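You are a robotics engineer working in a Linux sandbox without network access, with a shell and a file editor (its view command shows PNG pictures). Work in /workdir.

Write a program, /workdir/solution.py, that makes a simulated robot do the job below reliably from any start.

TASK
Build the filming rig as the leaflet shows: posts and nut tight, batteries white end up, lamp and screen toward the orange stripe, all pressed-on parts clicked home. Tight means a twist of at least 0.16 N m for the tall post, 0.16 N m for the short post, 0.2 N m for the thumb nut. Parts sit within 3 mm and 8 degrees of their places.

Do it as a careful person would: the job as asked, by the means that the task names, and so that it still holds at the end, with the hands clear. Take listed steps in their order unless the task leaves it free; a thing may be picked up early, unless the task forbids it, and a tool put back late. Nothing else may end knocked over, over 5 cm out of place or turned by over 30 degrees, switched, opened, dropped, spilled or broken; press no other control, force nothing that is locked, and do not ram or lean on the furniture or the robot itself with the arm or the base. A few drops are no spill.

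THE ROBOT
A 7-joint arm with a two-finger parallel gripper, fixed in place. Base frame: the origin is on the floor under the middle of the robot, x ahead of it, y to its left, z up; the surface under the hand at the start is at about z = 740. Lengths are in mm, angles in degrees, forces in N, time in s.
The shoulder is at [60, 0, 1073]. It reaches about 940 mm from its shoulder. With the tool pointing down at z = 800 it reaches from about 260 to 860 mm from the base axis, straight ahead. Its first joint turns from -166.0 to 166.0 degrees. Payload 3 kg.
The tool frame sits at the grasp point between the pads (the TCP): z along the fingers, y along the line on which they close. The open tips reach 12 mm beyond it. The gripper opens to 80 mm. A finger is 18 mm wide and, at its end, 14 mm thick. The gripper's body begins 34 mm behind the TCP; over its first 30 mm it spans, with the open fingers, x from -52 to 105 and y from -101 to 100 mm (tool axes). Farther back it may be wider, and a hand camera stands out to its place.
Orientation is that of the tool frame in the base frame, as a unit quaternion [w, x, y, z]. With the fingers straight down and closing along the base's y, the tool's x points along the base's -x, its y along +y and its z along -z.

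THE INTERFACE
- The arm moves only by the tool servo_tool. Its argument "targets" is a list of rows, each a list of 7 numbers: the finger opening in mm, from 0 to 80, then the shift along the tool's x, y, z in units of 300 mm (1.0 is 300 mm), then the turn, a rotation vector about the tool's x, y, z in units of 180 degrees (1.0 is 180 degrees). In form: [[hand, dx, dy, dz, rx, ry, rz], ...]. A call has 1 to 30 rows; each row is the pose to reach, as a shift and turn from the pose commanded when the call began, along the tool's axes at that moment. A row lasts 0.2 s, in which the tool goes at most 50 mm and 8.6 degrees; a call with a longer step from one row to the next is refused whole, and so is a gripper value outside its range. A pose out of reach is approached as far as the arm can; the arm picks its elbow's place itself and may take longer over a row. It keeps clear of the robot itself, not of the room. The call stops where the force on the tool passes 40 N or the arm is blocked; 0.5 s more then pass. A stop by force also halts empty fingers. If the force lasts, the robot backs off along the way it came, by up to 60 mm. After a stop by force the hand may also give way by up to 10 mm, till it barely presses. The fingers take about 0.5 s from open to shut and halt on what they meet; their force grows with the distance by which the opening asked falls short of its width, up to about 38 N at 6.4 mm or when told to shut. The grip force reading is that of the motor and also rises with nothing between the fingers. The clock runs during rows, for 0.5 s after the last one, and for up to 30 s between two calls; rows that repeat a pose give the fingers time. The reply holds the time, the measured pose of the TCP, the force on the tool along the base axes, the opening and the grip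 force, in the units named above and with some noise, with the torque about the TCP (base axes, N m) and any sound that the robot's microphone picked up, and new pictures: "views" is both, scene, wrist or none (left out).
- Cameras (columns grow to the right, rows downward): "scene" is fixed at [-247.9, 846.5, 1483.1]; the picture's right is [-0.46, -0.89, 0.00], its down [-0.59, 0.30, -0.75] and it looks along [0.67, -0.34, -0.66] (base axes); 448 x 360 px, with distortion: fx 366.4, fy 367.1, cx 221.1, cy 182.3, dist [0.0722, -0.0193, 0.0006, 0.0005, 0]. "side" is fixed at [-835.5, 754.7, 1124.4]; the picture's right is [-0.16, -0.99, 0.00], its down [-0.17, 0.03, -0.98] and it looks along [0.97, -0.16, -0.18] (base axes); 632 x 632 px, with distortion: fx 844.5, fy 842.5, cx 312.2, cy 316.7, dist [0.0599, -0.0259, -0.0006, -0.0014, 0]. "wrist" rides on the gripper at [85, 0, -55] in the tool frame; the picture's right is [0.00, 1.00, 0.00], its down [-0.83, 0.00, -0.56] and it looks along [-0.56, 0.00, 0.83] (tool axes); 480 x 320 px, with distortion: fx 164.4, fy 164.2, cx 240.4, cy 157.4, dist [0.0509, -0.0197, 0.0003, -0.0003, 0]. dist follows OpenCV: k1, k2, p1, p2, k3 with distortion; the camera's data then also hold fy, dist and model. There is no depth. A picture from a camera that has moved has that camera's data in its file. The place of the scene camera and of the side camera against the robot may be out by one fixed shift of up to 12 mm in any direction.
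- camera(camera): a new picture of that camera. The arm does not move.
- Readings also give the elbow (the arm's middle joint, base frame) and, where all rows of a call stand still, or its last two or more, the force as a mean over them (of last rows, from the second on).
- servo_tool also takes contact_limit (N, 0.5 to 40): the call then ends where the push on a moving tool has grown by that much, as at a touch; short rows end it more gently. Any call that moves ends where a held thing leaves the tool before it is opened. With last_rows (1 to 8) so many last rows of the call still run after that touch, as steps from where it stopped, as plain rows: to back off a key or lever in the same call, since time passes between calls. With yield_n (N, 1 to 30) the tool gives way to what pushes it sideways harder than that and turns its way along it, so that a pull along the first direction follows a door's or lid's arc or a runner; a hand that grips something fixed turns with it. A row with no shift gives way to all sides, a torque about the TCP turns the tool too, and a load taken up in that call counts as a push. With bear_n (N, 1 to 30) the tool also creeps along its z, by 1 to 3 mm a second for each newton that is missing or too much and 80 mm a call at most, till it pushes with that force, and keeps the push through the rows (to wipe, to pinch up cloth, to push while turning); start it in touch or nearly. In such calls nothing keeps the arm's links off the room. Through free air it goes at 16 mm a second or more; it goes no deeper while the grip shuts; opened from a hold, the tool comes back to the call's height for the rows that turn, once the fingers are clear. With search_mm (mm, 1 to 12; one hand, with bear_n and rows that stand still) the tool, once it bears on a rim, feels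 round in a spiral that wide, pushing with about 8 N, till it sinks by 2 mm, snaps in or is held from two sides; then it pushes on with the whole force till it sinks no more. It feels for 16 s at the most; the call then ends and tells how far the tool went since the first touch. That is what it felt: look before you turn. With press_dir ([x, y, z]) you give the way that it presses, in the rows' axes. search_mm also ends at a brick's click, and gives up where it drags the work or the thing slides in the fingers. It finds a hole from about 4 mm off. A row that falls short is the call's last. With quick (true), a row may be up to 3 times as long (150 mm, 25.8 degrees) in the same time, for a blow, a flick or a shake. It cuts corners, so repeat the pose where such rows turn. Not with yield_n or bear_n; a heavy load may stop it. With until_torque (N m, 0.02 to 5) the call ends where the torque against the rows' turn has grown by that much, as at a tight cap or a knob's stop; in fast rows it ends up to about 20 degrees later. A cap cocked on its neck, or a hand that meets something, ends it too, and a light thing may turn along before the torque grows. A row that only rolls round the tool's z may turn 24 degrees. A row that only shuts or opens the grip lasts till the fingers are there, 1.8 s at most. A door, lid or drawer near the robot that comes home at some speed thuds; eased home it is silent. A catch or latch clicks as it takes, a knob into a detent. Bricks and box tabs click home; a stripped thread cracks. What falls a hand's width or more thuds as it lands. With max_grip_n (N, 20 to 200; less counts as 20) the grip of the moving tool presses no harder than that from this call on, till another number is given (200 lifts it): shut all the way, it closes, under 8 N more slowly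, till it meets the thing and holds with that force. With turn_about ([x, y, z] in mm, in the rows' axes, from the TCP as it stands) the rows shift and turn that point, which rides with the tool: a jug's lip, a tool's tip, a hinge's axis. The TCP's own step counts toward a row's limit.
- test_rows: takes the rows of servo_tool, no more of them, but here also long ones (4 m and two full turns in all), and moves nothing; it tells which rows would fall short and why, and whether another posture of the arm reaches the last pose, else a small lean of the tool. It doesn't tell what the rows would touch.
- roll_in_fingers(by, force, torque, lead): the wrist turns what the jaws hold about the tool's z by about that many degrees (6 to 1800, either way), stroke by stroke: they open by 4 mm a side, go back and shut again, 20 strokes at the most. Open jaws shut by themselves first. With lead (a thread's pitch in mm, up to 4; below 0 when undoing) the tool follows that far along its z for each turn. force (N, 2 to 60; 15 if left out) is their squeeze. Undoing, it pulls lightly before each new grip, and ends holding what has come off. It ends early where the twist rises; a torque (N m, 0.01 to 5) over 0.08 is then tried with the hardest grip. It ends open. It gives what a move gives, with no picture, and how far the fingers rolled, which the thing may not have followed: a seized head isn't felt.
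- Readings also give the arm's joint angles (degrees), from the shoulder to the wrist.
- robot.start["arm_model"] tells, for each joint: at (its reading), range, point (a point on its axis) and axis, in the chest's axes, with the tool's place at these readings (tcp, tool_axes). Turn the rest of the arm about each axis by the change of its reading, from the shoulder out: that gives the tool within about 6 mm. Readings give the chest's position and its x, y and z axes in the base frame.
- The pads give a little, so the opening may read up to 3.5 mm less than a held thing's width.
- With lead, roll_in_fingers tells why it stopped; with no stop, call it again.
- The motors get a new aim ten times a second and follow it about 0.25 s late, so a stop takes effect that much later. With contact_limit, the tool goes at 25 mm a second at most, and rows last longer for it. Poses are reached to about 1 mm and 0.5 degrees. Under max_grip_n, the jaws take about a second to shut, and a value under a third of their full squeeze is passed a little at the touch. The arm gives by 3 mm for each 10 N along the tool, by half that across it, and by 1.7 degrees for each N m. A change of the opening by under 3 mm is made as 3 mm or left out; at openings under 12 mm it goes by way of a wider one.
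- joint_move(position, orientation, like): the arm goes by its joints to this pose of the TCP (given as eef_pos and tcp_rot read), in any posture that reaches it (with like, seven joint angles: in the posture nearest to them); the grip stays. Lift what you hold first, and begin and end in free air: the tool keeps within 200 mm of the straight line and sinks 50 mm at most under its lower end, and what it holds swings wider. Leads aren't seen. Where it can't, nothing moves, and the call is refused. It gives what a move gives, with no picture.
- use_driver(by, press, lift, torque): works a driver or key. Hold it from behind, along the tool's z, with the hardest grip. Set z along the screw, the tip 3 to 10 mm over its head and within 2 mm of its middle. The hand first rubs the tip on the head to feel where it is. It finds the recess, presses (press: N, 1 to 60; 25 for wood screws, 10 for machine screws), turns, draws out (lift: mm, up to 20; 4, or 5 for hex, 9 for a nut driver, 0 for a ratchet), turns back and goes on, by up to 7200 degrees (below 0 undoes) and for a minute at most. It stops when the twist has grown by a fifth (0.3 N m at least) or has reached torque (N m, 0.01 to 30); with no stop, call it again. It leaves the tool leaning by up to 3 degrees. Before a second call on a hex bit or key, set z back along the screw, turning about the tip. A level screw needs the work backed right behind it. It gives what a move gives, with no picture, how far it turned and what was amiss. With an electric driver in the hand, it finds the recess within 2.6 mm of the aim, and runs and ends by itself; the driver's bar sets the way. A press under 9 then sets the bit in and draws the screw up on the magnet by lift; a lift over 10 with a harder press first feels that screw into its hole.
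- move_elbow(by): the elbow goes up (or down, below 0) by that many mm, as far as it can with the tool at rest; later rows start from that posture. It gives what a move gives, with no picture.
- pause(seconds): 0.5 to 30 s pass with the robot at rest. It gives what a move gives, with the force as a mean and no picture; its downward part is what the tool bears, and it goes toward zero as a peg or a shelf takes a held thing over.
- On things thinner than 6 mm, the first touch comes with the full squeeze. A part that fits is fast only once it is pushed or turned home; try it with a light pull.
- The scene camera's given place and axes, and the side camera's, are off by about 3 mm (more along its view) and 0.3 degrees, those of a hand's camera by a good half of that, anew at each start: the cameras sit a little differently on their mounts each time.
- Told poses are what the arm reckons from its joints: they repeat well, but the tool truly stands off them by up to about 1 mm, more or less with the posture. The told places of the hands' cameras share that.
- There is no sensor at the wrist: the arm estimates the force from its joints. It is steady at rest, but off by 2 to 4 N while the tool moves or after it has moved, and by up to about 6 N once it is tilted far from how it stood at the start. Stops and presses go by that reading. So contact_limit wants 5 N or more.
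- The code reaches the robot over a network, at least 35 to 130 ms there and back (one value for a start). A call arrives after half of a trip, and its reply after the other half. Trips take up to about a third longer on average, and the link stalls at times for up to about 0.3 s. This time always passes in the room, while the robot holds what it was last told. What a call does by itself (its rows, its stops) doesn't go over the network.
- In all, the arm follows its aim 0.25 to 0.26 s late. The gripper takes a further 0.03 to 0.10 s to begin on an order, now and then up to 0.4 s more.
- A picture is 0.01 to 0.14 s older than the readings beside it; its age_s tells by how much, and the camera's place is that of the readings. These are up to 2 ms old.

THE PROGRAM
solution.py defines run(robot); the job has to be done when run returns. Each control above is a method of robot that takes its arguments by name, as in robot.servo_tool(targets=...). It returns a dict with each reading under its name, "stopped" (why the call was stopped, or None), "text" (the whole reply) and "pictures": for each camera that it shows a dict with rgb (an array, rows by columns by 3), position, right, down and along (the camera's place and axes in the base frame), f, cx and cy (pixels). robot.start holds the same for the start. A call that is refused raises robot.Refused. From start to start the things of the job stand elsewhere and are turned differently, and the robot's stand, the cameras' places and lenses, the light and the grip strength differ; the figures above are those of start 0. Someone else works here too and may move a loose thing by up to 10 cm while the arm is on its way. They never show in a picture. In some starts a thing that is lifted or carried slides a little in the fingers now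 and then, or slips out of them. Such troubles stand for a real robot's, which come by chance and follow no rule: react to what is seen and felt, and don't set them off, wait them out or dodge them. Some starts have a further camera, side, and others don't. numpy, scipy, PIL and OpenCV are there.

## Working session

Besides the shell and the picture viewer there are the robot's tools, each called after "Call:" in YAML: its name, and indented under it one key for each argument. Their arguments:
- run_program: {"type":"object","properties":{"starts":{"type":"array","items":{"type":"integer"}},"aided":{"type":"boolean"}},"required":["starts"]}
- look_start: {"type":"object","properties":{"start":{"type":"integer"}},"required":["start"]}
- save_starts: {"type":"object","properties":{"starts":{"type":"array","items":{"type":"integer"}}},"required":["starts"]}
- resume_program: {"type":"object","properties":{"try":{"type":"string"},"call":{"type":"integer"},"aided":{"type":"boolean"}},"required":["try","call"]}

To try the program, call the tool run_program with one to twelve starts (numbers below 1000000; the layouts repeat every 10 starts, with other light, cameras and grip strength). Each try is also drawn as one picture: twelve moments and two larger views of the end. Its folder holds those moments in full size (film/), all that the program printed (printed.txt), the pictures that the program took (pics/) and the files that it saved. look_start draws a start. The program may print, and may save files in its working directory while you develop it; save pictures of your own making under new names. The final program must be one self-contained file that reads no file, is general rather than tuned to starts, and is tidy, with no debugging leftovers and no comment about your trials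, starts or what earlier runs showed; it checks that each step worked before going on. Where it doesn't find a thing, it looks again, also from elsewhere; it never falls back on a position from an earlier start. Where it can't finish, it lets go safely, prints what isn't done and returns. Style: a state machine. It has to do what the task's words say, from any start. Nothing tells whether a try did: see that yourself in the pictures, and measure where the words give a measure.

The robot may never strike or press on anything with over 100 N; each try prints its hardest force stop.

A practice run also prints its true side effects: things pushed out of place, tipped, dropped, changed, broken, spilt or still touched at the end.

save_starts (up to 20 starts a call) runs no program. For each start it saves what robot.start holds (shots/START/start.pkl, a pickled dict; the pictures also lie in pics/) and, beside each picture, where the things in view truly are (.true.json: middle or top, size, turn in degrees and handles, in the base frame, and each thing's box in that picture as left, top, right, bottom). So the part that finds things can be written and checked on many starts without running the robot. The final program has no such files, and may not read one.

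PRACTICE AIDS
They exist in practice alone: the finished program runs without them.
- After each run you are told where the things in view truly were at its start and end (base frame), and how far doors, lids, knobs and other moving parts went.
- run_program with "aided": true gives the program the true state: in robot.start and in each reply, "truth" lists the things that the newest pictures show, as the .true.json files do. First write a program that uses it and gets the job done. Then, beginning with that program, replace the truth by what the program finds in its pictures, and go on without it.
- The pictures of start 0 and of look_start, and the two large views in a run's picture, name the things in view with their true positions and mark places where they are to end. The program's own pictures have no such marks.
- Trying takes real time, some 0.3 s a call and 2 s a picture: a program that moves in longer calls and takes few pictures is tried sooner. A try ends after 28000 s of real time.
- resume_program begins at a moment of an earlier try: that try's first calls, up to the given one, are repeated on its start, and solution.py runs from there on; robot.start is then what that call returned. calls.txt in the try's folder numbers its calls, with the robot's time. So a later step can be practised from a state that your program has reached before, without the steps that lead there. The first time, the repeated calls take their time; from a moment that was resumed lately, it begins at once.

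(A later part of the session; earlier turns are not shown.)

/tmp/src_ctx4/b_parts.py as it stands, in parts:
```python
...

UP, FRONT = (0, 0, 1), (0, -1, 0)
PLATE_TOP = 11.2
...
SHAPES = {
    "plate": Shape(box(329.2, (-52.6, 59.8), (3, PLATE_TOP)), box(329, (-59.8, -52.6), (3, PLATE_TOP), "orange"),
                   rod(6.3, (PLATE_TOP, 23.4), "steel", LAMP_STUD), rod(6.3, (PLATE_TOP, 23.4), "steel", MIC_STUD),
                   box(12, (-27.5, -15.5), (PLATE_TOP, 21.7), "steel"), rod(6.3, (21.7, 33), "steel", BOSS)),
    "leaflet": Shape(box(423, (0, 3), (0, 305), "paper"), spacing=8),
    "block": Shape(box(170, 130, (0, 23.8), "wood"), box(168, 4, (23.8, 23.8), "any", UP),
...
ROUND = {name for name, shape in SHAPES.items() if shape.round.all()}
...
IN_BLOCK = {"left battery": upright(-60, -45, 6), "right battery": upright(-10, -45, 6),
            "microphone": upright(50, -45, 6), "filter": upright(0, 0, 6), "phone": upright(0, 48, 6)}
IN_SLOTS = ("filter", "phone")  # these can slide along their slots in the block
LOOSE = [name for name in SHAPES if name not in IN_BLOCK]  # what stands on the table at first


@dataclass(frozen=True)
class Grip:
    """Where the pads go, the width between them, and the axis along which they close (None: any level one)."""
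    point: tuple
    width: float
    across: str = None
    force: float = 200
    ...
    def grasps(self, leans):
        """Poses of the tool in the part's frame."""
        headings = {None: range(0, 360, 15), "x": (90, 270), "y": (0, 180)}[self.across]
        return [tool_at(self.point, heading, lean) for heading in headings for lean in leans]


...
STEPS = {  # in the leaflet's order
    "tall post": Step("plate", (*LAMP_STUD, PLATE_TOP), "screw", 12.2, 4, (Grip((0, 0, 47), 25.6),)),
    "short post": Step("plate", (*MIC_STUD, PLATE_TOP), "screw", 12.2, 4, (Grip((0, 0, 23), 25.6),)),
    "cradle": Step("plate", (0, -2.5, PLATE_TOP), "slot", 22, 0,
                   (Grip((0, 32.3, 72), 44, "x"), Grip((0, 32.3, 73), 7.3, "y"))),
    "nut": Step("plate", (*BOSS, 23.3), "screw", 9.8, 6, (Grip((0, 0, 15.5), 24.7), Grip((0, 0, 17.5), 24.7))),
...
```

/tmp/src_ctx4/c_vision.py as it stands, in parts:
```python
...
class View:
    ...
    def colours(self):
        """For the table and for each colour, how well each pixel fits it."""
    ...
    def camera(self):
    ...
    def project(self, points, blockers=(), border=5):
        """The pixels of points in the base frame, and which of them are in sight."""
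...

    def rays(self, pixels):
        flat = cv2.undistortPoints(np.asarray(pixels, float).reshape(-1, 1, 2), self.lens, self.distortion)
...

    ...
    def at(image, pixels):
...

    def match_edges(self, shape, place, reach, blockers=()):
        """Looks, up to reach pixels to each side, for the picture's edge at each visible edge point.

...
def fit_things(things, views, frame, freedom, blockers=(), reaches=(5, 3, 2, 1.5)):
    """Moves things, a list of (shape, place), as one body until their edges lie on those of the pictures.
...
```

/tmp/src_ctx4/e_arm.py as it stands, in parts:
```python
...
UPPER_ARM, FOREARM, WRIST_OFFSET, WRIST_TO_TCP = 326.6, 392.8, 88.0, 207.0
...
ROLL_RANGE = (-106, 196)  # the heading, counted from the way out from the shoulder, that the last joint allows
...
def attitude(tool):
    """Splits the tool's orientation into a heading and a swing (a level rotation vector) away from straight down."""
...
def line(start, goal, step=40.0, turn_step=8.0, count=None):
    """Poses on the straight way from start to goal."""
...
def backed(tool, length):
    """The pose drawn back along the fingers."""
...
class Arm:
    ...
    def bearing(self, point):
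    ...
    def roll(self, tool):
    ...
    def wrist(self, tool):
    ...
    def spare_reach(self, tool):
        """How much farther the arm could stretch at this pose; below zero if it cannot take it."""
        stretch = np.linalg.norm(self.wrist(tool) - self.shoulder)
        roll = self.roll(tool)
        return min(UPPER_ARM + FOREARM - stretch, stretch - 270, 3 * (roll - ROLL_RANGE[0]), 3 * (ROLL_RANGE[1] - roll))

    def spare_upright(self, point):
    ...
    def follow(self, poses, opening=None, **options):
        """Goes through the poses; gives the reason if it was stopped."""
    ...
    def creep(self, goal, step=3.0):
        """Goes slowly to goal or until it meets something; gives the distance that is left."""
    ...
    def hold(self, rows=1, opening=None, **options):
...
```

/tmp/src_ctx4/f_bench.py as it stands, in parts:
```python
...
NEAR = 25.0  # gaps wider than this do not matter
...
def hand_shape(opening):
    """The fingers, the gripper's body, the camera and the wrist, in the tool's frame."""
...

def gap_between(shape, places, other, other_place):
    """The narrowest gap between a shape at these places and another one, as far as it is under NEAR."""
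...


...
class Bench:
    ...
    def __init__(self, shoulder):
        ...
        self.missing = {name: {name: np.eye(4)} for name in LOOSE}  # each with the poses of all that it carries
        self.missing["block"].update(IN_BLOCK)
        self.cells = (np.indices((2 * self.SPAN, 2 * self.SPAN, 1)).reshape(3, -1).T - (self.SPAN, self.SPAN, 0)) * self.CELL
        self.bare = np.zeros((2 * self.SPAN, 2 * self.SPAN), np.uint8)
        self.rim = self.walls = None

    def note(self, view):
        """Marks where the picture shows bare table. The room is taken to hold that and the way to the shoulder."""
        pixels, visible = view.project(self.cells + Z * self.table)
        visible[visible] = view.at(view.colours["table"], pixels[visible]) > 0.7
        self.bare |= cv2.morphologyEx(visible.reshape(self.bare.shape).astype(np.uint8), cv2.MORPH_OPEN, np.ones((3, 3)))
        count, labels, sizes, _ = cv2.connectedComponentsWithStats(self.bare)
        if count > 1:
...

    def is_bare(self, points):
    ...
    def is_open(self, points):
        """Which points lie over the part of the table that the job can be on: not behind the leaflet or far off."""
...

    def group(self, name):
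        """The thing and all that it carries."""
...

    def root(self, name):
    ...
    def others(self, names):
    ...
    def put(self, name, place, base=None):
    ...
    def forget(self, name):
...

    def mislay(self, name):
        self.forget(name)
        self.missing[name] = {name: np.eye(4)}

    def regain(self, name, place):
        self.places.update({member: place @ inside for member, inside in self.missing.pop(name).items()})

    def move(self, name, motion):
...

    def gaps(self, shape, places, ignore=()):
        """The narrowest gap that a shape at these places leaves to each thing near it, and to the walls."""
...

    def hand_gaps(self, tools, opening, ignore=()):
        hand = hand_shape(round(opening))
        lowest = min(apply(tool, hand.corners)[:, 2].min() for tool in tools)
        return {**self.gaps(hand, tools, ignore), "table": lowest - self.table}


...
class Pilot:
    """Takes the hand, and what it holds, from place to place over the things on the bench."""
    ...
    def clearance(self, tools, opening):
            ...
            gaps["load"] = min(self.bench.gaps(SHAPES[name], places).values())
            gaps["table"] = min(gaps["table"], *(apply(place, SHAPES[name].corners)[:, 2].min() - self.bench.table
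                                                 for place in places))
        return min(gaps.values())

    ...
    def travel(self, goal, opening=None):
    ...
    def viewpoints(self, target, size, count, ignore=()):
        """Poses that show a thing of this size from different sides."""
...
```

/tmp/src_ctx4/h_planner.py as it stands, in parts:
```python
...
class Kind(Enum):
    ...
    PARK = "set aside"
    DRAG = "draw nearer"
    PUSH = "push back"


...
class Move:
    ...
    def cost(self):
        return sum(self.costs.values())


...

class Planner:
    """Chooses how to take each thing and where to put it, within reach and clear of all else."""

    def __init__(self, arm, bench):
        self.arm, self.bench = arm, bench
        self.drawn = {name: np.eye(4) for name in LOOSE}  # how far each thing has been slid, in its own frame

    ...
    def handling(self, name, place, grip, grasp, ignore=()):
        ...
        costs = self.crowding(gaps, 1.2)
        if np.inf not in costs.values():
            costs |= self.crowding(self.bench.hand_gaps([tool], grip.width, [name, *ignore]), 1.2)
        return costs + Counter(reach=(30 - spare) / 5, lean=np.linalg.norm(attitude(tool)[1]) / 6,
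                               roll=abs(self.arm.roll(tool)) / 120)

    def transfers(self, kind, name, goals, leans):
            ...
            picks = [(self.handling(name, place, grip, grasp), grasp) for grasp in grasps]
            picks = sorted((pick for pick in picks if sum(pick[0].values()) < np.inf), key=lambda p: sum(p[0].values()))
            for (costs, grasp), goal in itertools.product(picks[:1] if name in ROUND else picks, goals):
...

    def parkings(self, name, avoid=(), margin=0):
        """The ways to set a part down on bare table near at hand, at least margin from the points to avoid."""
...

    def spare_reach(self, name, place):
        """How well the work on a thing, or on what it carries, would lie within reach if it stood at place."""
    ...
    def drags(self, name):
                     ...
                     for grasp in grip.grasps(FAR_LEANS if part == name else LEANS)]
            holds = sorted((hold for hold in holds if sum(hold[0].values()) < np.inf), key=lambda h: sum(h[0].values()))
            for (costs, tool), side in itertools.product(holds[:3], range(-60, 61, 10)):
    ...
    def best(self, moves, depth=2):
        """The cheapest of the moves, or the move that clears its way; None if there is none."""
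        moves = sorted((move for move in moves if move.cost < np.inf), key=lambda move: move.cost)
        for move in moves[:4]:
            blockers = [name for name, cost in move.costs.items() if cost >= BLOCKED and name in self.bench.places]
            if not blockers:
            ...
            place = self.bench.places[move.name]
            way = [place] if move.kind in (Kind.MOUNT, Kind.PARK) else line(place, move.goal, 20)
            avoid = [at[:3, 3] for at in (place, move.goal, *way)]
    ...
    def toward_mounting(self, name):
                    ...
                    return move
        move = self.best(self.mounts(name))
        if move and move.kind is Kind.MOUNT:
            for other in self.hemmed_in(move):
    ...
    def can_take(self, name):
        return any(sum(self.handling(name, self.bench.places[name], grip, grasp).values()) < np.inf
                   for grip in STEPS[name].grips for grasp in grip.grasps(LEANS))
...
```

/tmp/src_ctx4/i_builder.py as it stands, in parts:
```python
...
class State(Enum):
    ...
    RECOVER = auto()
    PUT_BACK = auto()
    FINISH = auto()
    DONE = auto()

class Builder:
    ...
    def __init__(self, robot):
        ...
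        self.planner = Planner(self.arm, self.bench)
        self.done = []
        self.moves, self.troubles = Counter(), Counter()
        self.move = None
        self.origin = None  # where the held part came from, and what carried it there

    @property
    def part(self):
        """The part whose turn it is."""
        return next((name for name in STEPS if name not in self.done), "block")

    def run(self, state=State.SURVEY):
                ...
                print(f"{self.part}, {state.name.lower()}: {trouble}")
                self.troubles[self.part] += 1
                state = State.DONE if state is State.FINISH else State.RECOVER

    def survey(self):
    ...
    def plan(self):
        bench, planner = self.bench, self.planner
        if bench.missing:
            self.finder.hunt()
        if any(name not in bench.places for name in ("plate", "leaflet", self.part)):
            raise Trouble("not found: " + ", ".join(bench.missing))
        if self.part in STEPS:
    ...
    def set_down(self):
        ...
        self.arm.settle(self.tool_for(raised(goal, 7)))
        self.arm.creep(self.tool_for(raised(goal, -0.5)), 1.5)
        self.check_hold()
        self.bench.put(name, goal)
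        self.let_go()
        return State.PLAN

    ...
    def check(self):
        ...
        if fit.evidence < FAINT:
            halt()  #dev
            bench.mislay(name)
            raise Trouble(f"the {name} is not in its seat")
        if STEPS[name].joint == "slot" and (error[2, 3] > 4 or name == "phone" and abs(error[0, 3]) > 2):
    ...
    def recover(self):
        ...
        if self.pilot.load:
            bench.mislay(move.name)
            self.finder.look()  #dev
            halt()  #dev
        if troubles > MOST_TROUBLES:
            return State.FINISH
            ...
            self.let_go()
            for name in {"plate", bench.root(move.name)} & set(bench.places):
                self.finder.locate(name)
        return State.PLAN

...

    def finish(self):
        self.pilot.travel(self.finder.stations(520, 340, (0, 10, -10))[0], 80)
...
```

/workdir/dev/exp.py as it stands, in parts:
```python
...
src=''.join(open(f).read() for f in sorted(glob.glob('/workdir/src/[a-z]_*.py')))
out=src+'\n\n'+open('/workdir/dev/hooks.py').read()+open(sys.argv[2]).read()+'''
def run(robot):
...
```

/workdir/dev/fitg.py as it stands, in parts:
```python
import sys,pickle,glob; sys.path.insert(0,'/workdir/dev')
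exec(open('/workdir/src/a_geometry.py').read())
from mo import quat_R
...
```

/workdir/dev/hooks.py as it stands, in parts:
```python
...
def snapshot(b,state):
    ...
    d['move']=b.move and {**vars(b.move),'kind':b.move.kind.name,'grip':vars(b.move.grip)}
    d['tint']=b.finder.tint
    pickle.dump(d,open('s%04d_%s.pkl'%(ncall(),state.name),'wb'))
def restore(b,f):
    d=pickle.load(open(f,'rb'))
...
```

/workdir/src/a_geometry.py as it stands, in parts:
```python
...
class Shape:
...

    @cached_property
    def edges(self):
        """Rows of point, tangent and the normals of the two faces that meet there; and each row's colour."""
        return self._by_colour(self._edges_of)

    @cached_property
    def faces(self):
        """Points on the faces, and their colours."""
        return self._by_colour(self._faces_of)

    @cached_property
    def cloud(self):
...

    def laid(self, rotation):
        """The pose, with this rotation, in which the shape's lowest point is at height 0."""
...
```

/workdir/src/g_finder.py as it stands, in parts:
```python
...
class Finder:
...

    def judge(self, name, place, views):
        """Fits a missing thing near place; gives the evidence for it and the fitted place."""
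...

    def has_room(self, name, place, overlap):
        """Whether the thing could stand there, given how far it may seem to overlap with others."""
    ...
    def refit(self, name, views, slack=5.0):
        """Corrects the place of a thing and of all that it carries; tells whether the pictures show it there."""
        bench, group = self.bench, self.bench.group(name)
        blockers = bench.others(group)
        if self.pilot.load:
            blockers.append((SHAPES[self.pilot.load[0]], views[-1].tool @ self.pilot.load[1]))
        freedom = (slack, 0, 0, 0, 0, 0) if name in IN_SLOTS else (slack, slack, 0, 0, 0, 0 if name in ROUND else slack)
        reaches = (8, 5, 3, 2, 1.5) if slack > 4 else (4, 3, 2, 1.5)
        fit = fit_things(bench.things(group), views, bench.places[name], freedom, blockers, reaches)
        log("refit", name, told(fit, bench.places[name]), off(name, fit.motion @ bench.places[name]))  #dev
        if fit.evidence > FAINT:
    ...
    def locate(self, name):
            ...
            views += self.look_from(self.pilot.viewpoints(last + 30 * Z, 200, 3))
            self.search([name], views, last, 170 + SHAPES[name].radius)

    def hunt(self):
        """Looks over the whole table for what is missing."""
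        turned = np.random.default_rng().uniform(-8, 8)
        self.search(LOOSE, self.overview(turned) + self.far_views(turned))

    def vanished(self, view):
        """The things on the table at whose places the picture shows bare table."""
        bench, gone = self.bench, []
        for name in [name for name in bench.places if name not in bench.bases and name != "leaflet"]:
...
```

```bash
cd /workdir && export OMP_NUM_THREADS=1 OPENBLAS_NUM_THREADS=1 && python3 - <<'EOF'
exec(open('dev/ed.py').read())
between('a_geometry.py','''    @cached_property
    def rests(self):''','    def laid(self, rotation):','')
sub('b_parts.py',
'''UP, FRONT = (0, 0, 1), (0, -1, 0)''','''UP, UNDER, FRONT = (0, 0, 1), (0, 0, -1), (0, -1, 0)''',
'''LOOSE = [name for name in SHAPES if name not in IN_BLOCK]  # what stands on the table at first
''','''LOOSE = [name for name in SHAPES if name not in IN_BLOCK]  # what stands on the table at first


def rests(name):
    """The poses in which a part can lie on a table at height 0, upright first."""
    tumbles = {"cradle": (128.5, 270), "filter": (86.5, 273.5), "phone": (90, 270)}.get(name, (90, 180, 270))
    rotations = [turn(X, angle) for angle in (0, *tumbles)] + [turn(Y, 90), turn(Y, 270)]
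    return [SHAPES[name].laid(rotation) for rotation in rotations[:3 if name in (*ROUND, *IN_SLOTS) else None]]
''',
'''        headings = {None: range(0, 360, 15), "x": (90, 270), "y": (0, 180)}[self.across]
        return [tool_at(self.point, heading, lean) for heading in headings for lean in leans]
''','''        headings = {None: range(0, 360, 15), "x": (90, 270), "y": (0, 180), "z": (0, 180)}[self.across]
        frame = pose(self.point, turn(X, 90 * (self.across == "z")))
        return [frame @ tool_at((0, 0, 0), heading, lean) for heading in headings for lean in leans]


def grips_at(width, across=None, x=(0,), y=(0,), z=(0,), **softness):
    return [Grip(point, width, across, **softness) for point in itertools.product(x, y, z)]
''')
s=open('src/b_parts.py').read()
s+='''TURNING_GRIPS = {  # to take a fallen part by, from any side
    "tall post": grips_at(25.6, z=(15, 30, 45)),
    "short post": grips_at(25.6, z=(8, 16, 24)),
    "cradle": (grips_at(44, "x", y=(32.3,), z=(10, 45, 72)) + grips_at(44, "x", y=(-25, 0), z=(6,))
               + grips_at(7.3, "y", x=(-12, 12), y=(32.3,), z=(55, 72))),
    "nut": grips_at(24.7, z=(5, 9, 13)),
    "lamp": (grips_at(47.6, "y", x=(-38, 38), y=(0.2,), z=(14, 38, 61))
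             + grips_at(75.2, "z", x=(-30, 0, 30), y=(-6, 4, 14), z=(37.6,))),
    "holder": grips_at(31.8, z=(10, 22, 35)),
    "left battery": grips_at(14, z=(10, 25, 38)),
    "right battery": grips_at(14, z=(10, 25, 38)),
    "filter": grips_at(25.5, "x", z=(81,)),
    "cover": grips_at(59.5, "x", y=(-6, 0, 6), z=(5, 13)) + grips_at(23.4, "y", x=(-20, 0, 20), z=(5, 13)),
    "phone": grips_at(70.5, "z", x=(-55, -35, 35, 55), z=(35.2,)) + grips_at(8.2, "y", x=(-55, -37, 37, 55), z=(45, 60)),
    "microphone": grips_at(19.8, z=(45, 62)),
    "windscreen": grips_at(38, z=(10, 20, 30), force=20, squash=18),
    "clamp": grips_at(35.7, "x", y=(-8, 0, 8), z=(12, 18)) + grips_at(27.8, "y", x=(-11, 0, 11), z=(6, 16)),
}
'''
open('src/b_parts.py','w').write(s)

sub('c_vision.py',
'''    @cached_property
    def open_pixels(self):''','''    @cached_property
    def ridges(self):
        """For each of eight directions, how clear an edge of that direction runs near each pixel."""
        grey = np.sqrt(self.light) * 255
        gradient = np.stack([cv2.Sobel(grey, -1, *order) / 8 for order in ((1, 0), (0, 1))], axis=-1)
        slopes = [np.linalg.norm(gradient @ np.float32(direction(22.5 * k)[:2]), axis=2) for k in range(8)]
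        clarities = [np.clip((slopes[k - 4] - 1.7 * slopes[k] - 1.5) / 5, 0, 1) for k in range(8)]
        return np.array([cv2.GaussianBlur(cv2.dilate(clarity, np.ones((3, 3))), (0, 0), 1) for clarity in clarities])

    @cached_property
    def open_pixels(self):''',
'''    def match_edges(self, shape, place, reach, blockers=()):''','''    def outline_match(self, shape, lie, spots):
        """How well the picture shows the edges of a shape that has the pose lie, shifted to each of the spots."""
        points, tangents, clear = shape.outline(apply(inverse(lie), self.camera[:3, 3] - spots.mean(0)))
        chosen = np.random.default_rng(0).permutation(np.flatnonzero(clear))[:48]
        starts, ends = (self.pixels(apply(inverse(self.camera), np.concatenate(apply(lie, ends[chosen]) + spots[:, None])))
                        for ends in (points, points + tangents))
        slants = np.rint(np.arctan2(*(ends - starts).T[::-1]) * 8 / np.pi).astype(int) % 8
        columns, rows = np.clip(starts + 0.5, 0, (self.width - 1, self.height - 1)).astype(int).T
        return self.ridges[slants, rows, columns].reshape(len(spots), -1).mean(1)

    def match_edges(self, shape, place, reach, blockers=()):''')

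s=open('src/d_search.py').read()
s+='''

def likely_lies(shape, lies, spots, views):
    """The places at which the pictures show most of the shape's edges, best first.

    Each of the lies is tried with the middle of the shape's body over each of the spots.
    """
    lies = [shifted(lie, -apply(lie, shape.middles[0]) * (1, 1, 0)) for lie in lies]
    scores = np.array([sum(view.outline_match(shape, lie, spots) for view in views) for lie in lies])
    while scores.max() > 0:
        k, spot = np.unravel_index(scores.argmax(), scores.shape)
        yield shifted(lies[k], spots[spot])
        alike = [np.trace(lie[:3, :3].T @ lies[k][:3, :3]) > 2.6 for lie in lies]
        scores[np.ix_(alike, np.linalg.norm(spots - spots[spot], axis=1) < 15)] = 0
'''
open('src/d_search.py','w').write(s)

sub('f_bench.py',
'''        self.missing["block"].update(IN_BLOCK)
''','''        self.missing["block"].update(IN_BLOCK)
        self.last_seen = {}  # for the missing parts that may have fallen
''',
'''    def group(self, name):''','''    def surface(self, points):
        """The points, moved up or down onto the table or onto what stands there."""
        sky = points.mean(0) + 1e5 * Z
        rays = np.c_[points[:, :2], np.full(len(points), self.table)] - sky
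        shares = [shape.hits(apply(inverse(place), sky), rays @ place[:3, :3]).min(1) for shape, place in self.others(["leaflet"])]
        return sky + rays * np.min(shares, axis=0, initial=1)[:, None]

    def stands(self, name):
        """Whether a thing stands upright on the table or sits in its base."""
        place = self.places[name]
        return name in self.bases or (tilt_of(place) < 1 and place[2, 3] < self.table + 3)

    def group(self, name):''',
'''    def mislay(self, name):
        self.forget(name)
''','''    def mislay(self, name, spot):
        self.forget(name)
        self.last_seen[name] = spot
''',
'''    def regain(self, name, place):
''','''    def regain(self, name, place):
        self.last_seen.pop(name, None)
''',
'''    def gaps(self, shape''','''    def holders(self, name):
        """The places in which other things can hold a part, each with that thing."""
        homes = {STEPS[name].base: pose(STEPS[name].seat), **({"block": IN_BLOCK[name]} if name in IN_BLOCK else {})}
        return [(base, self.places[base] @ home) for base, home in homes.items() if base in self.places]

    def gaps(self, shape''')

between('g_finder.py','    def judge(self, name, place, views):','    def has_room','''    def judge(self, name, place, views, tipping=0):
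        """Fits a missing thing near place; gives the evidence for it and the fitted place."""
        things = [(SHAPES[member], place @ inside) for member, inside in self.bench.missing[name].items()]
        views = sorted(views, key=lambda view: distance(view.camera, place))[:6]
        freedom = (15, 15, tipping / 2, tipping, tipping, 0 if name in ROUND and abs(place[2, 2]) > 0.9 else 15)
        pivot = pose(apply(place, SHAPES[name].middle))
        fit = fit_things(things, views, pivot, freedom, self.bench.others([]), (7, 5, 3, 2, 1.5))
        return fit.evidence * self.has_room(name, fit.motion @ place, 4), fit.motion @ place

    def best_lie(self, name, views, middle, radius):
        """The evidence, place and base of the pose near middle that best explains the pictures of a fallen part."""
        bench, shape = self.bench, SHAPES[name]
        offsets = np.array(list(itertools.product(np.arange(-radius, radius + 1, 4.5), repeat=2)))
        spots = middle + np.c_[offsets, np.zeros(len(offsets))][np.hypot(*offsets.T) <= radius]
        spots = bench.surface(spots)
        bare = np.array([view.table_share(spots + 5 * Z) for view in views])
        spots = spots[bench.is_open(spots) & ((bare > 0.7).sum(0) < len(views) - 1)]
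        found = [(0, np.eye(4), None)]
        for rest in rests(name) if len(spots) else ():
            yaws = [0] if name in ROUND and abs(rest[2, 2]) > 0.9 else range(0, 360, 12)
            places = likely_lies(shape, [upright(yaw=yaw) @ rest for yaw in yaws], spots, views)
            places = (place for place in itertools.islice(places, 40) if self.has_room(name, place, 8))
            for place in itertools.islice(places, 4):
                level, leaning = self.judge(name, place, views), self.judge(name, place, views, 12)
                found.append((*(leaning if leaning[0] > 1.15 * level[0] + 0.03 else level), None))
        for base, home in bench.holders(name):
            for place in (raised(home, height) for height in (0, 6, 12) if np.hypot(*(home[:3, 3] - middle)[:2]) < radius + 20):
                fit = fit_things([(shape, place)], views, place, (1.5, 1.5, 4, 1, 1, 0 if name in ROUND else 3), bench.others([]))
                found.append((1.1 * fit.evidence, fit.motion @ place, base))
        log("lie", name, len(spots), " ".join("%.2f" % e for e, _, _ in found[1:]), lie_off(name, *max(found, key=lambda option: option[0])))  #dev
        return max(found, key=lambda option: option[0])

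    def examine(self, name, place):
        """Finds from near by just how a part lies that is about at place; tells whether it is there."""
        bench, middle = self.bench, apply(place, SHAPES[name].middle)
        bench.put(name, place)
        views = self.look_from(self.pilot.viewpoints(middle, SHAPES[name].radius + 70, 4, [name]))
        bench.mislay(name, middle)
        evidence, place, base = self.best_lie(name, views, middle, 25 + SHAPES[name].radius / 2)
        if evidence > CONVINCING:
            bench.regain(name, place)
            bench.put(name, place, base)
        return evidence > CONVINCING

    def seek(self, name, start):
        """Goes over the table, outward from start, until it finds a part that may lie in any way."""
        bench = self.bench
        tiles = start + np.array([(x + y % 2 / 2, y * 0.87, 0) for x in range(-6, 7) for y in range(-6, 7)]) * 210
        tiles = [tile for tile in tiles if bench.is_open(tile + 50 * np.array([X, -X, Y, -Y])).any()]
        for tile in sorted(tiles, key=lambda tile: np.linalg.norm(tile - start))[:14]:
            views = self.look_from(self.pilot.viewpoints(bench.surface(tile[None])[0] + 20 * Z, 190, 4))
            evidence, place, _ = self.best_lie(name, views, tile, 135) if len(views) > 1 else (0, None, None)
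            if evidence > FAINT and self.examine(name, place):
                break

''')
sub('g_finder.py',
'''        freedom = (slack, 0, 0, 0, 0, 0) if name in IN_SLOTS else (slack, slack, 0, 0, 0, 0 if name in ROUND else slack)
        reaches = (8, 5, 3, 2, 1.5) if slack > 4 else (4, 3, 2, 1.5)
        fit = fit_things(bench.things(group), views, bench.places[name], freedom, blockers, reaches)
''','''        frame, freedom = upright(*place[:3, 3]), (slack, slack, 0, 0, 0, 0 if name in ROUND and abs(place[2, 2]) > 0.9 else slack)
        if name in IN_SLOTS and name in bench.bases:
            frame, freedom = place, (slack, 0, 0, 0, 0, 0)
        reaches = (8, 5, 3, 2, 1.5) if slack > 4 else (4, 3, 2, 1.5)
        fit = fit_things(bench.things(group), views, frame, freedom, blockers, reaches)
''',
'''        bench, group = self.bench, self.bench.group(name)
        blockers''','''        bench, group, place = self.bench, self.bench.group(name), self.bench.places[name]
        blockers''',
'''            self.search([name], views, last, 170 + SHAPES[name].radius)
''','''            self.search([name], views, last, 170 + SHAPES[name].radius)
        if name in self.bench.missing and name in STEPS:
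            self.bench.mislay(name, last)
''',
'''        """Looks over the whole table for what is missing."""
        turned = np.random.default_rng().uniform(-8, 8)
        self.search(LOOSE, self.overview(turned) + self.far_views(turned))
''','''        """Looks over the whole table for what is missing."""
        bench, turned = self.bench, np.random.default_rng().uniform(-8, 8)
        if set(bench.missing) - set(bench.last_seen):
            self.search(LOOSE, self.overview(turned) + self.far_views(turned))
        for name in [name for name in bench.missing if name in STEPS]:
            self.seek(name, bench.last_seen.get(name, self.arm.shoulder + direction(self.bearing) * 680))
''')
sub('c_vision.py','''    def rays(self, pixels):''','''    def table_share(self, points):
        """How much the picture looks like bare table toward each point."""
        pixels, visible = self.project(points)
        return visible * self.at(self.colours["table"], pixels * visible[:, None])

    def rays(self, pixels):''')
sub('f_bench.py','''        pixels, visible = view.project(self.cells + Z * self.table)
        visible[visible] = view.at(view.colours["table"], pixels[visible]) > 0.7
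        self.bare |= cv2.morphologyEx(visible.reshape(self.bare.shape).astype(np.uint8), cv2.MORPH_OPEN, np.ones((3, 3)))
''','''        bare = view.table_share(self.cells + Z * self.table).reshape(self.bare.shape) > 0.7
        self.bare |= cv2.morphologyEx(bare.astype(np.uint8), cv2.MORPH_OPEN, np.ones((3, 3)))
''')
EOF
cat >> dev/hooks.py <<'EOF'
def lie_off(name,e,P,base): return '=> %.2f up(%.2f %.2f %.2f) at(%.0f %.0f %.0f) %s %s'%(e,*P[2,:3],*apply(P,SHAPES[name].middle),base or '',off(name,P))
EOF
```

```text
(no output)
```

```bash
cd /workdir && export OMP_NUM_THREADS=1 OPENBLAS_NUM_THREADS=1 && python3 - <<'EOF'
exec(open('dev/ed.py').read())
sub('e_arm.py',
'''        roll = self.roll(tool)
        return min(UPPER_ARM + FOREARM - stretch, stretch - 270, 3 * (roll - ROLL_RANGE[0]), 3 * (ROLL_RANGE[1] - roll))
''','''        roll, sideways = self.roll(tool), abs(attitude(tool)[1] @ direction(self.bearing(tool[:3, 3])))
        spare_roll = min(roll - ROLL_RANGE[0], ROLL_RANGE[1] - roll) - max(sideways - 15, 0)
        return min(UPPER_ARM + FOREARM - stretch, stretch - 270, 3 * spare_roll)
''')
sub('f_bench.py','''def gap_between(''','''WRIST = Shape(box(125, 125, (-65, 100)), spacing=200)  # the room that the joints above the hand take up


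def lowest(shape, place):
    return (shape.corners @ place[2, :3]).min() + place[2, 3]


def gap_between(''',
'''        lowest = min(apply(tool, hand.corners)[:, 2].min() for tool in tools)
        return {**self.gaps(hand, tools, ignore), "table": lowest - self.table}
''','''        return {**self.gaps(hand, tools, ignore), "table": min(lowest(hand, tool) for tool in tools) - self.table}
''',
'''            gaps["table"] = min(gaps["table"], *(apply(place, SHAPES[name].corners)[:, 2].min() - self.bench.table
                                                 for place in places))
''','''            gaps["table"] = min(gaps["table"], *(lowest(SHAPES[name], place) - self.bench.table for place in places))
        gaps["wrist"] = min(self.bench.gaps(WRIST, [pose(self.arm.wrist(tool)) for tool in tools]).values()) + self.MARGIN
''')
sub('h_planner.py',
'''    DRAG = "draw nearer"
''','''    TURN = "turn upright"
    DRAG = "draw nearer"
''',
'''class Planner:''','''def turns_left(name, place):
    """How often a part that lies like this must be turned before it stands."""
    x, y, z = place[2, :3]
    direct = any(grip.across in (None, "x" if abs(y) > abs(x) else "y") for grip in TURNING_GRIPS[name])
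    return 0 if z > 0.85 else 1 if z > -0.3 and direct else 2


@lru_cache(None)
def landings(name, heading=0):
    """The poses in which a part can be let go on a table at height 0, each with the rest that it then falls into.

    A round part is taken to have its line at that heading level.
    """
    shape, found = SHAPES[name], []
    for rest, spin in itertools.product(rests(name), (-heading, 180 - heading) if name in ROUND else (0,)):
        size = np.ptp(apply(rest, shape.corners), axis=0)
        steepest = 0.45 * np.degrees(np.arctan(size[:2].min() / size[2]))
        tilts = [axis * tilt for axis in (X, Y) for tilt in (-16, -8, 8, 16) if abs(tilt) < steepest]
        found += [(shape.laid(turn(tilt, 1) @ rest[:3, :3] @ turn(Z, spin)), rest) for tilt in (0 * X, *tilts)]
    return found


class Planner:''',
'''        self.drawn = {name''','''        self.failed = []  # moves that ended in trouble
        self.drawn = {name''',
'''        if np.inf not in costs.values():
''','''        if np.inf not in costs.values():
            costs |= self.crowding(self.bench.gaps(WRIST, [pose(self.arm.wrist(tool))]), 0)
''')
between('h_planner.py','    def parkings(self, name, avoid=(), margin=0):','    def spare_reach(self, name, place):','''    def free_spots(self, name, size, avoid=(), margin=0):
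        """Points with bare table for size round them, and for margin more toward the points to avoid; nearest first."""
        bench, here = self.bench, self.bench.places[name][:3, 3]
        spots = np.array([(*(self.arm.shoulder + direction(self.arm.bearing(here) + side) * radius)[:2], bench.table)
                          for radius in range(480, 750, 20) for side in np.arange(-50, 50, 2.5)])
        ring = np.array([direction(angle) * (size + 12) * share for angle in range(0, 360, 30) for share in (0, 0.5, 1)])
        taken = []
        for spot in sorted(spots, key=lambda spot: np.linalg.norm(spot - here)):
            if (all(np.hypot(*np.subtract(spot, point)[:2]) > margin + size for point in avoid)
                    and all(np.linalg.norm(spot - other) > 50 for other in taken) and bench.is_bare(spot + ring).all()
                    and self.room_at(spot, name) > size + NEAR):
                taken.append(spot)
                yield spot

    def room_at(self, spot, name):
        """How far other things than this one are from a spot on the table."""
        return min(shape.gap(apply(inverse(place), spot + np.outer((10, 60), Z))).min() for shape, place in self.bench.others([name]))

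    def parkings(self, name, avoid=(), margin=0):
        """The ways to set a part down on bare table near at hand, at least margin from the points to avoid."""
        if not self.bench.stands(name):
            return self.turnings(name, avoid, margin)
        place, shape = self.bench.places[name], SHAPES[name]
        spots = self.free_spots(name, np.hypot(*np.maximum(-shape.low, shape.high)[:2]), avoid, margin)
        goals = (upright(*spot, yaw_of(place) + self.arm.bearing(spot) - self.arm.bearing(place[:3, 3])) for spot in spots)
        return self.transfers(Kind.PARK, name, [*itertools.islice((g for g in goals if distance(g, place) > 50), 2)], FAR_LEANS)

    def fallen_holds(self, name):
        """The grips and grasps, from all sides, that keep the hand above the table at a fallen part."""
        place = self.bench.places[name]
        for grip in TURNING_GRIPS[name]:
            grasps = np.array(grip.grasps(np.arange(0, 360, 7.5)))
            slants, descents = np.abs((place @ grasps)[:, 2, 1]), -(place @ grasps)[:, 2, 2]
            for grasp, short in itertools.product(grasps[(slants < min(slants.min() + 0.02, 0.45)) & (descents > 0.25)], (0, 6, 12)):
                if lowest(hand_shape(round(grip.opening)), place @ backed(grasp, short)) > self.bench.table + 1.2:
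                    lever = np.linalg.norm(grip.point - SHAPES[name].middle)
                    yield grip, backed(grasp, short), Counter(grip=short / 3 + lever / 15)

    def turnings(self, name, avoid=(), margin=0):
        """The ways to pick up a fallen part and set it down upright, or at least nearer to that."""
        place, options = self.bench.places[name], []
        for grip, grasp, costs in self.fallen_holds(name):
            for landing, rest in landings(name, round(angle_of(grasp[:3, 1])) if name in ROUND else 0):
                tool = landing @ grasp
                if abs(tool[2, 1]) < 0.05 and tool[2, 2] < -0.25 and lowest(hand_shape(round(grip.opening)), tool) > 3:
                    tilt = np.degrees(np.linalg.norm(landing[2, :3] - rest[2, :3]))
                    strain = 8 * (1 + tool[2, 2]) ** 2 + 8 * (1 + (place @ grasp)[2, 2]) ** 2
                    options.append((grip, grasp, landing, costs + Counter(turns=35 * turns_left(name, rest), tilt=tilt / 3, strain=strain)))
        picks = []
        for _, alike in itertools.groupby(sorted(options, key=lambda o: o[3].total()), lambda o: o[3]["turns"]):
            alike = list(alike)
            picks += [(grip, grasp, landing, costs + self.handling(name, place, grip, grasp))
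                      for grip, grasp, landing, costs in alike[::len(alike) // 200 + 1]]
        spots = itertools.islice(self.free_spots(name, SHAPES[name].radius, avoid, margin), 25)
        spots = sorted(spots, key=lambda spot: max(self.arm.radius(spot) - 580, 0) / 3 - min(self.room_at(spot, name), 140))[:3]
        for grip, grasp, landing, costs in sorted(picks, key=lambda o: o[3].total())[:6]:
            for spot, yaw in itertools.product(spots, range(0, 360, 30)) if costs.total() < np.inf else ():
                goal = upright(*spot, yaw) @ shifted(landing, -apply(landing, SHAPES[name].middle) * (1, 1, 0))
                yield Move(Kind.TURN, name, grip, grasp, goal, costs + self.handling(name, goal, grip, grasp))

    def fallen_mounts(self, name):
        """The ways to bring a fallen part that cannot stand on the table straight to its seat."""
        place, seat = self.bench.places[name], self.bench.seat(name)
        for (grip, grasp, costs), goal in itertools.product(self.fallen_holds(name), (seat, seat @ upright(yaw=180))):
            if (goal @ grasp)[2, 2] < -0.25 and (name == "filter" or goal is seat):
                yield Move(Kind.MOUNT, name, grip, grasp, goal,
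                           costs + self.handling(name, place, grip, grasp) + self.handling(name, goal, grip, grasp))

''')
sub('h_planner.py',
'''        moves = sorted((move for move in moves if move.cost < np.inf), key=lambda move: move.cost)
''','''        moves = sorted((move for move in moves if move.cost < np.inf),
                       key=lambda move: move.cost + 6 * sum(move.resembles(other) for other in self.failed))
''',
'''        return sum(self.costs.values())
''','''        return self.costs.total()

    def resembles(self, other):
        return (self.kind, self.name) == (other.kind, other.name) and np.allclose(self.grasp, other.grasp, atol=0.3)
''',
'move.kind in (Kind.MOUNT, Kind.PARK) else line(place, move.goal, 20)','move.kind not in (Kind.DRAG, Kind.PUSH) else line(place, move.goal, 20)',
'''        move = self.best(self.mounts(name))
''','''        if not self.bench.stands(name):
            return self.best(self.fallen_mounts(name) if name in IN_SLOTS else self.turnings(name))
        move = self.best(self.mounts(name))
''',
'sum(pick[0].values())','pick[0].total()','sum(p[0].values())','p[0].total()','sum(hold[0].values())','hold[0].total()','sum(h[0].values())','h[0].total()',
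'sum(self.handling(name, self.bench.places[name], grip, grasp).values())','self.handling(name, self.bench.places[name], grip, grasp).total()')

sub('i_builder.py',
'''    PUT_BACK = auto()
''','''    PUT_BACK = auto()
    GIVE_UP_HOLD = auto()
''',
'''                self.troubles[self.part] += 1
''','''                self.troubles[self.part] += 1
                self.planner.failed += [self.move] if self.move else []
''',
'''        if bench.missing:
            self.finder.hunt()
        if any(name not in bench.places for name in ("plate", "leaflet", self.part)):
''','''        self.move = None
        needed = {"plate", "leaflet", self.part}
        if set(bench.missing) - self.given_up or needed - set(bench.places):
            self.finder.hunt()
            self.given_up = set(bench.missing)
        if needed - set(bench.places):
''',
'''        self.done = []
''','''        self.done = []
        self.given_up = set()  # missing things that are looked for again only when they are needed
''',
'''        self.arm.creep(self.tool_for(raised(goal, -0.5)), 1.5)
        self.check_hold()
        self.bench.put(name, goal)
        self.let_go()
''','''        self.arm.creep(self.tool_for(raised(goal, -0.5 if self.move.kind is Kind.PARK else -3)), 1.5)
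        self.check_hold()
        self.arm.follow([raised(self.arm.tool, 0.5)])
        self.bench.put(name, goal)
        self.let_go()
        if self.move.kind is Kind.TURN:
            self.finder.examine(name, goal)
''',
'''            halt()  #dev
            bench.mislay(name)
''','''            bench.mislay(name, seat[:3, 3])
''',
'''            bench.mislay(move.name)
            self.finder.look()  #dev
            halt()  #dev
''','''            return State.GIVE_UP_HOLD
''',
'''            for name in {"plate", bench.root(move.name)} & set(bench.places):
                self.finder.locate(name)
''','''            for name in {"plate", bench.root(move.name)} & set(bench.places):
                self.finder.examine(name, bench.places[name]) if name in STEPS else self.finder.locate(name)
''',
'''    def finish(self):''','''    def give_up_hold(self):
        """Frees the hand of a part that has slipped; one that is still caught somehow is first set down."""
        arm, name = self.arm, self.move.name
        if arm.width > 2:
            tool = self.tool_for(self.origin[0])
            if np.hypot(*(arm.tool - tool)[:2, 3]) > 5:
                self.pilot.travel(raised(tool, 70))
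            arm.creep(tool)
        self.bench.mislay(name, (arm.tool @ self.pilot.load[1] @ pose(SHAPES[name].middle))[:3, 3])
        self.let_go()
        self.rise(max(self.bench.table + 140 - arm.aim[2, 3], 1))
        return State.FINISH if self.troubles[self.part] > MOST_TROUBLES else State.PLAN

    def finish(self):''')
EOF
sed -i 's/def restore(b,f):/def restore(b,f):\n    if not os.path.exists(f): f=sorted(glob.glob(f))[0]/' dev/hooks.py
python3 - <<'EOF'
s=open('/workdir/dev/hooks.py').read()
s=s.replace("    d['tint']=b.finder.tint\n","    d['tint']=b.finder.tint; d['planner']['failed']=[]; d['time']=b.arm.reading['time']; d['pos']=b.arm.reading['eef_pos']\n")
open('/workdir/dev/hooks.py','w').write(s)
EOF
python3 dev/plan.py 20 21 22 23 24 > /tmp/a.txt 2>&1 & python3 dev/plan.py 25 26 27 28 29 > /tmp/b.txt 2>&1; wait; cat /tmp/a.txt /tmp/b.txt | cut -c1-420
```

```text
20 MOUNT tall post l8; arc 150; arc 150; MOUNT cradle l30; arc 57; DRAG lamp 115 l30 yaw -0; DRAG block 65 l0{'spin': 10} yaw 15; MOUNT left battery l0{'lamp': 4}; MOUNT right battery l0{'lamp': 4}; MOUNT filter l0{'itself': 4}; MOUNT cover l0; PUSH block 56 l0; plate moved 0 26s
21 DRAG plate 65 l30{'itself': 4, 'spin': 8} yaw 12; arc 150; arc 150; MOUNT cradle l15; arc 63; DRAG lamp 125 l30{'tall post': 8} yaw -0; PARK windscreen 124 l0; DRAG block 95 l8 yaw 1; MOUNT left battery l0{'lamp': 4}; MOUNT right battery l0{'lamp': 4}; MOUNT filter l0{'itself': 4}; MOUNT cover l0; PUSH block 95 l0; plate moved 43 27s
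22 MOUNT tall post l30; arc 150; arc 150; arc 60; PARK cover 173 l22{'table': 6}; DRAG lamp 105 l15{'tall post': 6} yaw -0; DRAG block 55 l8 yaw -0; MOUNT left battery l0{'lamp': 4}; MOUNT right battery l0{'lamp': 4}; MOUNT filter l0{'itself': 4}; MOUNT cover l0; PUSH block 55 l0; plate moved 0 24s
23 arc 150; arc 150; MOUNT cradle l22; arc 57; DRAG lamp 115 l22 yaw 0; DRAG block 105 l8{'windscreen': 5, 'spin': 14} yaw 21; MOUNT left battery l0{'lamp': 4}; MOUNT right battery l0{'lamp': 4}; MOUNT filter l0{'itself': 4}; MOUNT cover l0; PUSH block 96 l0; plate moved 0 21s
24 PARK cover 137 l0; MOUNT tall post l30; arc 150; arc 144; arc 54; DRAG lamp 115 l30 yaw 0; DRAG block 65 l8 yaw 3; MOUNT left battery l0{'lamp': 4}; MOUNT right battery l0{'lamp': 4}; MOUNT filter l0{'itself': 4}; MOUNT cover l0; PUSH block 65 l0; plate moved 0 26s
25 DRAG plate 35 l8 yaw 2; arc 150; arc 150; MOUNT cradle l30; arc 66; DRAG lamp 105 l22 yaw -0; DRAG block 85 l8 yaw -0; MOUNT left battery l0{'lamp': 4}; MOUNT right battery l0{'lamp': 4}; MOUNT filter l0{'itself': 4}; MOUNT cover l0; PUSH block 85 l0; plate moved 34 28s
26 DRAG plate 45 l15{'spin': 4} yaw 6; arc 150; arc 138; arc 54; DRAG lamp 85 l15 yaw -0; PARK windscreen 116 l0; DRAG block 65 l8 yaw 1; MOUNT left battery l0{'lamp': 4}; MOUNT right battery l0{'lamp': 4}; MOUNT filter l0{'itself': 4}; MOUNT cover l0; PUSH block 65 l0; plate moved 38 31s
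27 arc 150; MOUNT short post l15; arc 150; arc 69; MOUNT left battery l0{'lamp': 4}; MOUNT right battery l0{'lamp': 4}; MOUNT filter l0{'itself': 4}; MOUNT cover l0; plate moved 0 13s
28 arc 150; arc 150; DRAG cradle 125 l30{'table': 7} yaw 0; arc 54; DRAG lamp 85 l30 yaw 0; PARK windscreen 114 l0; DRAG block 75 l8 yaw -2; MOUNT left battery l0{'lamp': 4}; MOUNT right battery l0{'lamp': 4}; MOUNT filter l0{'itself': 4}; MOUNT cover l0; PUSH block 75 l0; plate moved 0 33s
29 DRAG plate 55 l22{'itself': 4, 'spin': 6} yaw 9; MOUNT tall post l8; arc 150; arc 150; MOUNT cradle l30; arc 54; DRAG lamp 105 l38{'itself': 4} yaw 0; DRAG block 75 l0{'spin': 12} yaw 17; MOUNT left battery l0{'lamp': 4}; MOUNT right battery l0{'lamp': 4}; MOUNT filter l0{'itself': 4}; MOUNT cover l0; PUSH block 64 l0; plate moved 41 25s
```

```bash
cd /workdir && export OMP_NUM_THREADS=1 OPENBLAS_NUM_THREADS=1 && cat > dev/turn.py <<'EOF'
# dry run of the righting planner: python3 dev/turn.py seed names...
__name__='x'; exec(open('/workdir/dev/plan.py').read())
rng=np.random.default_rng(int(sys.argv[1])); arm,b0=setup(20+int(sys.argv[1])%10)
for n in sys.argv[2:] or STEPS:
    for k,rest in enumerate(rests(n)):
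      res=[]
      for rep in range(3 if k else 0):
        b=copy.copy(b0); b.places=dict(b0.places); b.bases=dict(b0.bases); pl=Planner(arm,b); pi=Pilot(arm,b)
        o=b.places[n][:3,3].copy()
        for m in STEPS:
            if m==n: break
            b.put(m,b.seat(m),STEPS[m].base)
        b.forget(n)
        while True:
            P=upright(*(o+rng.normal(0,60,3))[:2],b.table,rng.uniform(0,360))@rest
            if arm.radius(P[:3,3])<800 and b.is_open(P[None,:3,3])[0] and min(b.gaps(SHAPES[n],[P]).values())>3: break
        b.put(n,P); out=[]; t=time.time()
        while not b.stands(n) and len(out)<5:
            m=pl.toward_mounting(n)
            if not m: out.append('FAIL r%.0f'%arm.radius(b.places[n][:3,3])); break
            P=b.places[m.name]; L=lambda T:np.degrees(np.arccos(-T[2,2]))*(1 if T[2,0]<0 else -1)
            out.append('%s%.0f>%.0f'%('' if m.name==n else m.kind.name[0]+':'+m.name[:5]+' ',L(P@m.grasp),L(m.goal@m.grasp))+('t' if m.costs['tilt']>.1 else ''))
            if m.kind is Kind.DRAG: b.move(m.name,m.goal@inverse(P)); continue
            G=m.goal
            if m.kind is Kind.TURN:
                r=max([r for l,r in landings(n)],key=lambda r:r[2,2]*G[2,2]+(0 if n in ROUND else r[2,:2]@G[2,:2])-(abs(r[2,2]-G[2,2]) if n in ROUND else 0))
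                R=Rotation.align_vectors([Z],[G[:3,:3]@r[2,:3]])[0].as_matrix()@G[:3,:3] if n not in ROUND else (np.eye(3) if r[2,2]>.9 else turn(Z,angle_of(G[:3,2])+90)@turn(X,90))
                G=shifted(SHAPES[n].laid(R),(*G[:2,3],b.table))
            b.put(m.name,G,STEPS[n].base if m.kind is Kind.MOUNT else None)
        res.append(' '.join(out)+' %.0fs'%(time.time()-t))
      if k: print(n,rest[2,:3].round().astype(int),' | '.join(res),flush=True)
EOF
timeout 550 python3 dev/turn.py 1 "tall post" "short post" cradle nut lamp > /tmp/a.txt 2>&1 & timeout 550 python3 dev/turn.py 2 holder "left battery" filter cover microphone windscreen clamp > /tmp/b.txt 2>&1; wait; cat /tmp/a.txt /tmp/b.txt | cut -c1-220
```

```text
tall post [0 1 0] D:plate 30>30 30>14t 23>-67 6s | D:plate 30>30 -15>-15 23>-67 7s | D:plate 30>30 7>-75t 5s
tall post [ 0  0 -1] D:plate 30>30 37>-37t 23>-67 43s | D:plate 30>30 37>-37t 23>-67 38s | D:plate 30>30 38>-37t 23>-67 36s
short post [0 1 0] D:plate 22>22 P:clamp -0>-0 30>-60 5s | D:plate 22>22 30>-60 4s | D:plate 22>22 30>-60 4s
short post [ 0  0 -1] D:plate 22>22 37>-37t 30>-60 44s | D:plate 22>22 -45>29t 30>-60 48s | D:plate 22>22 37>-37t 30>-60 45s
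cradle [ 0  1 -1] D:plate 22>22 -68>52t 4s | D:plate 22>22 -1>-9t 1>1 -68>52t 5s | D:plate 22>22 1>1 -68>52t 4s
cradle [ 0 -1  0] D:plate 22>22 45>-37t 4s | D:plate 22>22 -0>-0 -53>29t 5s | D:plate 22>22 -8>-8 -53>29t 4s
cradle [-1  0  0] D:plate 22>22 38>-53 4s | D:plate 22>22 -0>-0 -45>45 5s | D:plate 22>22 -15>-7t 37>-53 5s
cradle [1 0 0] D:plate 22>22 23>-59t 4s | D:plate 22>22 38>-53 4s | D:plate 22>22 23>-59t 4s
nut [0 1 0] D:plate 22>22 FAIL r647 5s | D:plate 22>22 30>-52t 5s | D:plate 22>22 -0>-0 30>-52t 5s
nut [ 0  0 -1] D:plate 22>22 30>-52t 30>-52t 20s | D:plate 22>22 23>-52t 30>-52t 25s | D:plate 22>22 30>-52t 30>-52t 16s
lamp [0 1 0] D:plate 22>22 30>-60 38>-53 6s | D:plate 22>22 30>-60 -30>52t 7s | 30>-60 D:plate 22>22 23>-67 9s
lamp [ 0  0 -1] D:plate -0>-0 45>-45 D:plate 15>15 38>-53 12s | D:plate 22>22 15>-67t 30>-60 6s | 45>-45 D:plate 22>22 38>-53 9s
lamp [ 0 -1  0] D:plate 22>22 30>-60 -52>38 7s | D:plate 22>22 23>-68 30>-60 7s | D:plate 22>22 -38>52 -38>44t 8s
lamp [-1  0  0] D:plate -0>-0 D:plate 15>15 38>-53 10s | -0>-0 D:plate 22>22 -38>44t 8s | 38>-53 6s
lamp [1 0 0] D:plate -0>-0 D:plate 15>15 30>-60 9s | D:plate -0>-0 D:plate 15>15 30>-60 8s | 30>-60 5s
holder [0 1 0] 30>-60 2s | 23>-67 3s | 30>-60 3s
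holder [ 0  0 -1] 38>-37t 30>-60 56s | 37>-37t 30>-60 64s | 30>-52t 30>-60 31s
left battery [0 1 0] FAIL r690 1s | FAIL r688 1s | 30>-60 1s
left battery [ 0  0 -1] -0>-0 30>-60 19s | -0>-0 30>-60 17s | 30>-44t 30>-60 19s
filter [0 1 0] FAIL r753 0s | FAIL r753 0s | 27>-60 0s
filter [ 0 -1  0] FAIL r628 0s | 27>-60 0s | -34>52 0s
cover [0 1 0] -0>-0 30>-44t 2s | 23>-51t 2s | -0>8t -52>29t 3s
cover [ 0  0 -1] 30>-60 38>-44t 2s | 30>-52t 30>-44t 2s | 30>-52t 30>-44t 2s
cover [ 0 -1  0] -0>-0 -53>29t 1s | -0>-0 -53>29t 1s | -15>-15 30>-44t 2s
cover [-1  0  0] -0>-0 38>-44t 2s | FAIL r782 1s | 38>-44t 1s
cover [1 0 0] -0>-0 38>-44t 2s | 8>8 38>-44t 2s | 15>-59t 1s
microphone [0 1 0] 15>-75 1s | 23>-67 1s | 23>-67 1s
microphone [ 0  0 -1] 45>-29t 23>-67 14s | -53>21t 23>-67 13s | -52>21t 23>-67 9s
windscreen [0 1 0] 30>-60 2s | 30>-60 2s | 30>-60 2s
windscreen [ 0  0 -1] 30>-52t 30>-60 29s | 30>-52t 30>-60 39s | 30>-52t 30>-60 33s
clamp [0 1 0] -45>29t 4s | 30>-52t 1s | 23>-51t 3s
clamp [ 0  0 -1] 30>-60 30>-44t 6s | 30>-60 30>-44t 5s | 30>-60 30>-44t 4s
clamp [ 0 -1  0] -53>29t 1s | 23>-51t 3s | -53>29t 2s
clamp [-1  0  0] 23>-51t 3s | 30>-44t 3s | 30>-44t 3s
clamp [1 0 0] 30>-44t 3s | 30>-44t 3s | 30>-44t 3s
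```

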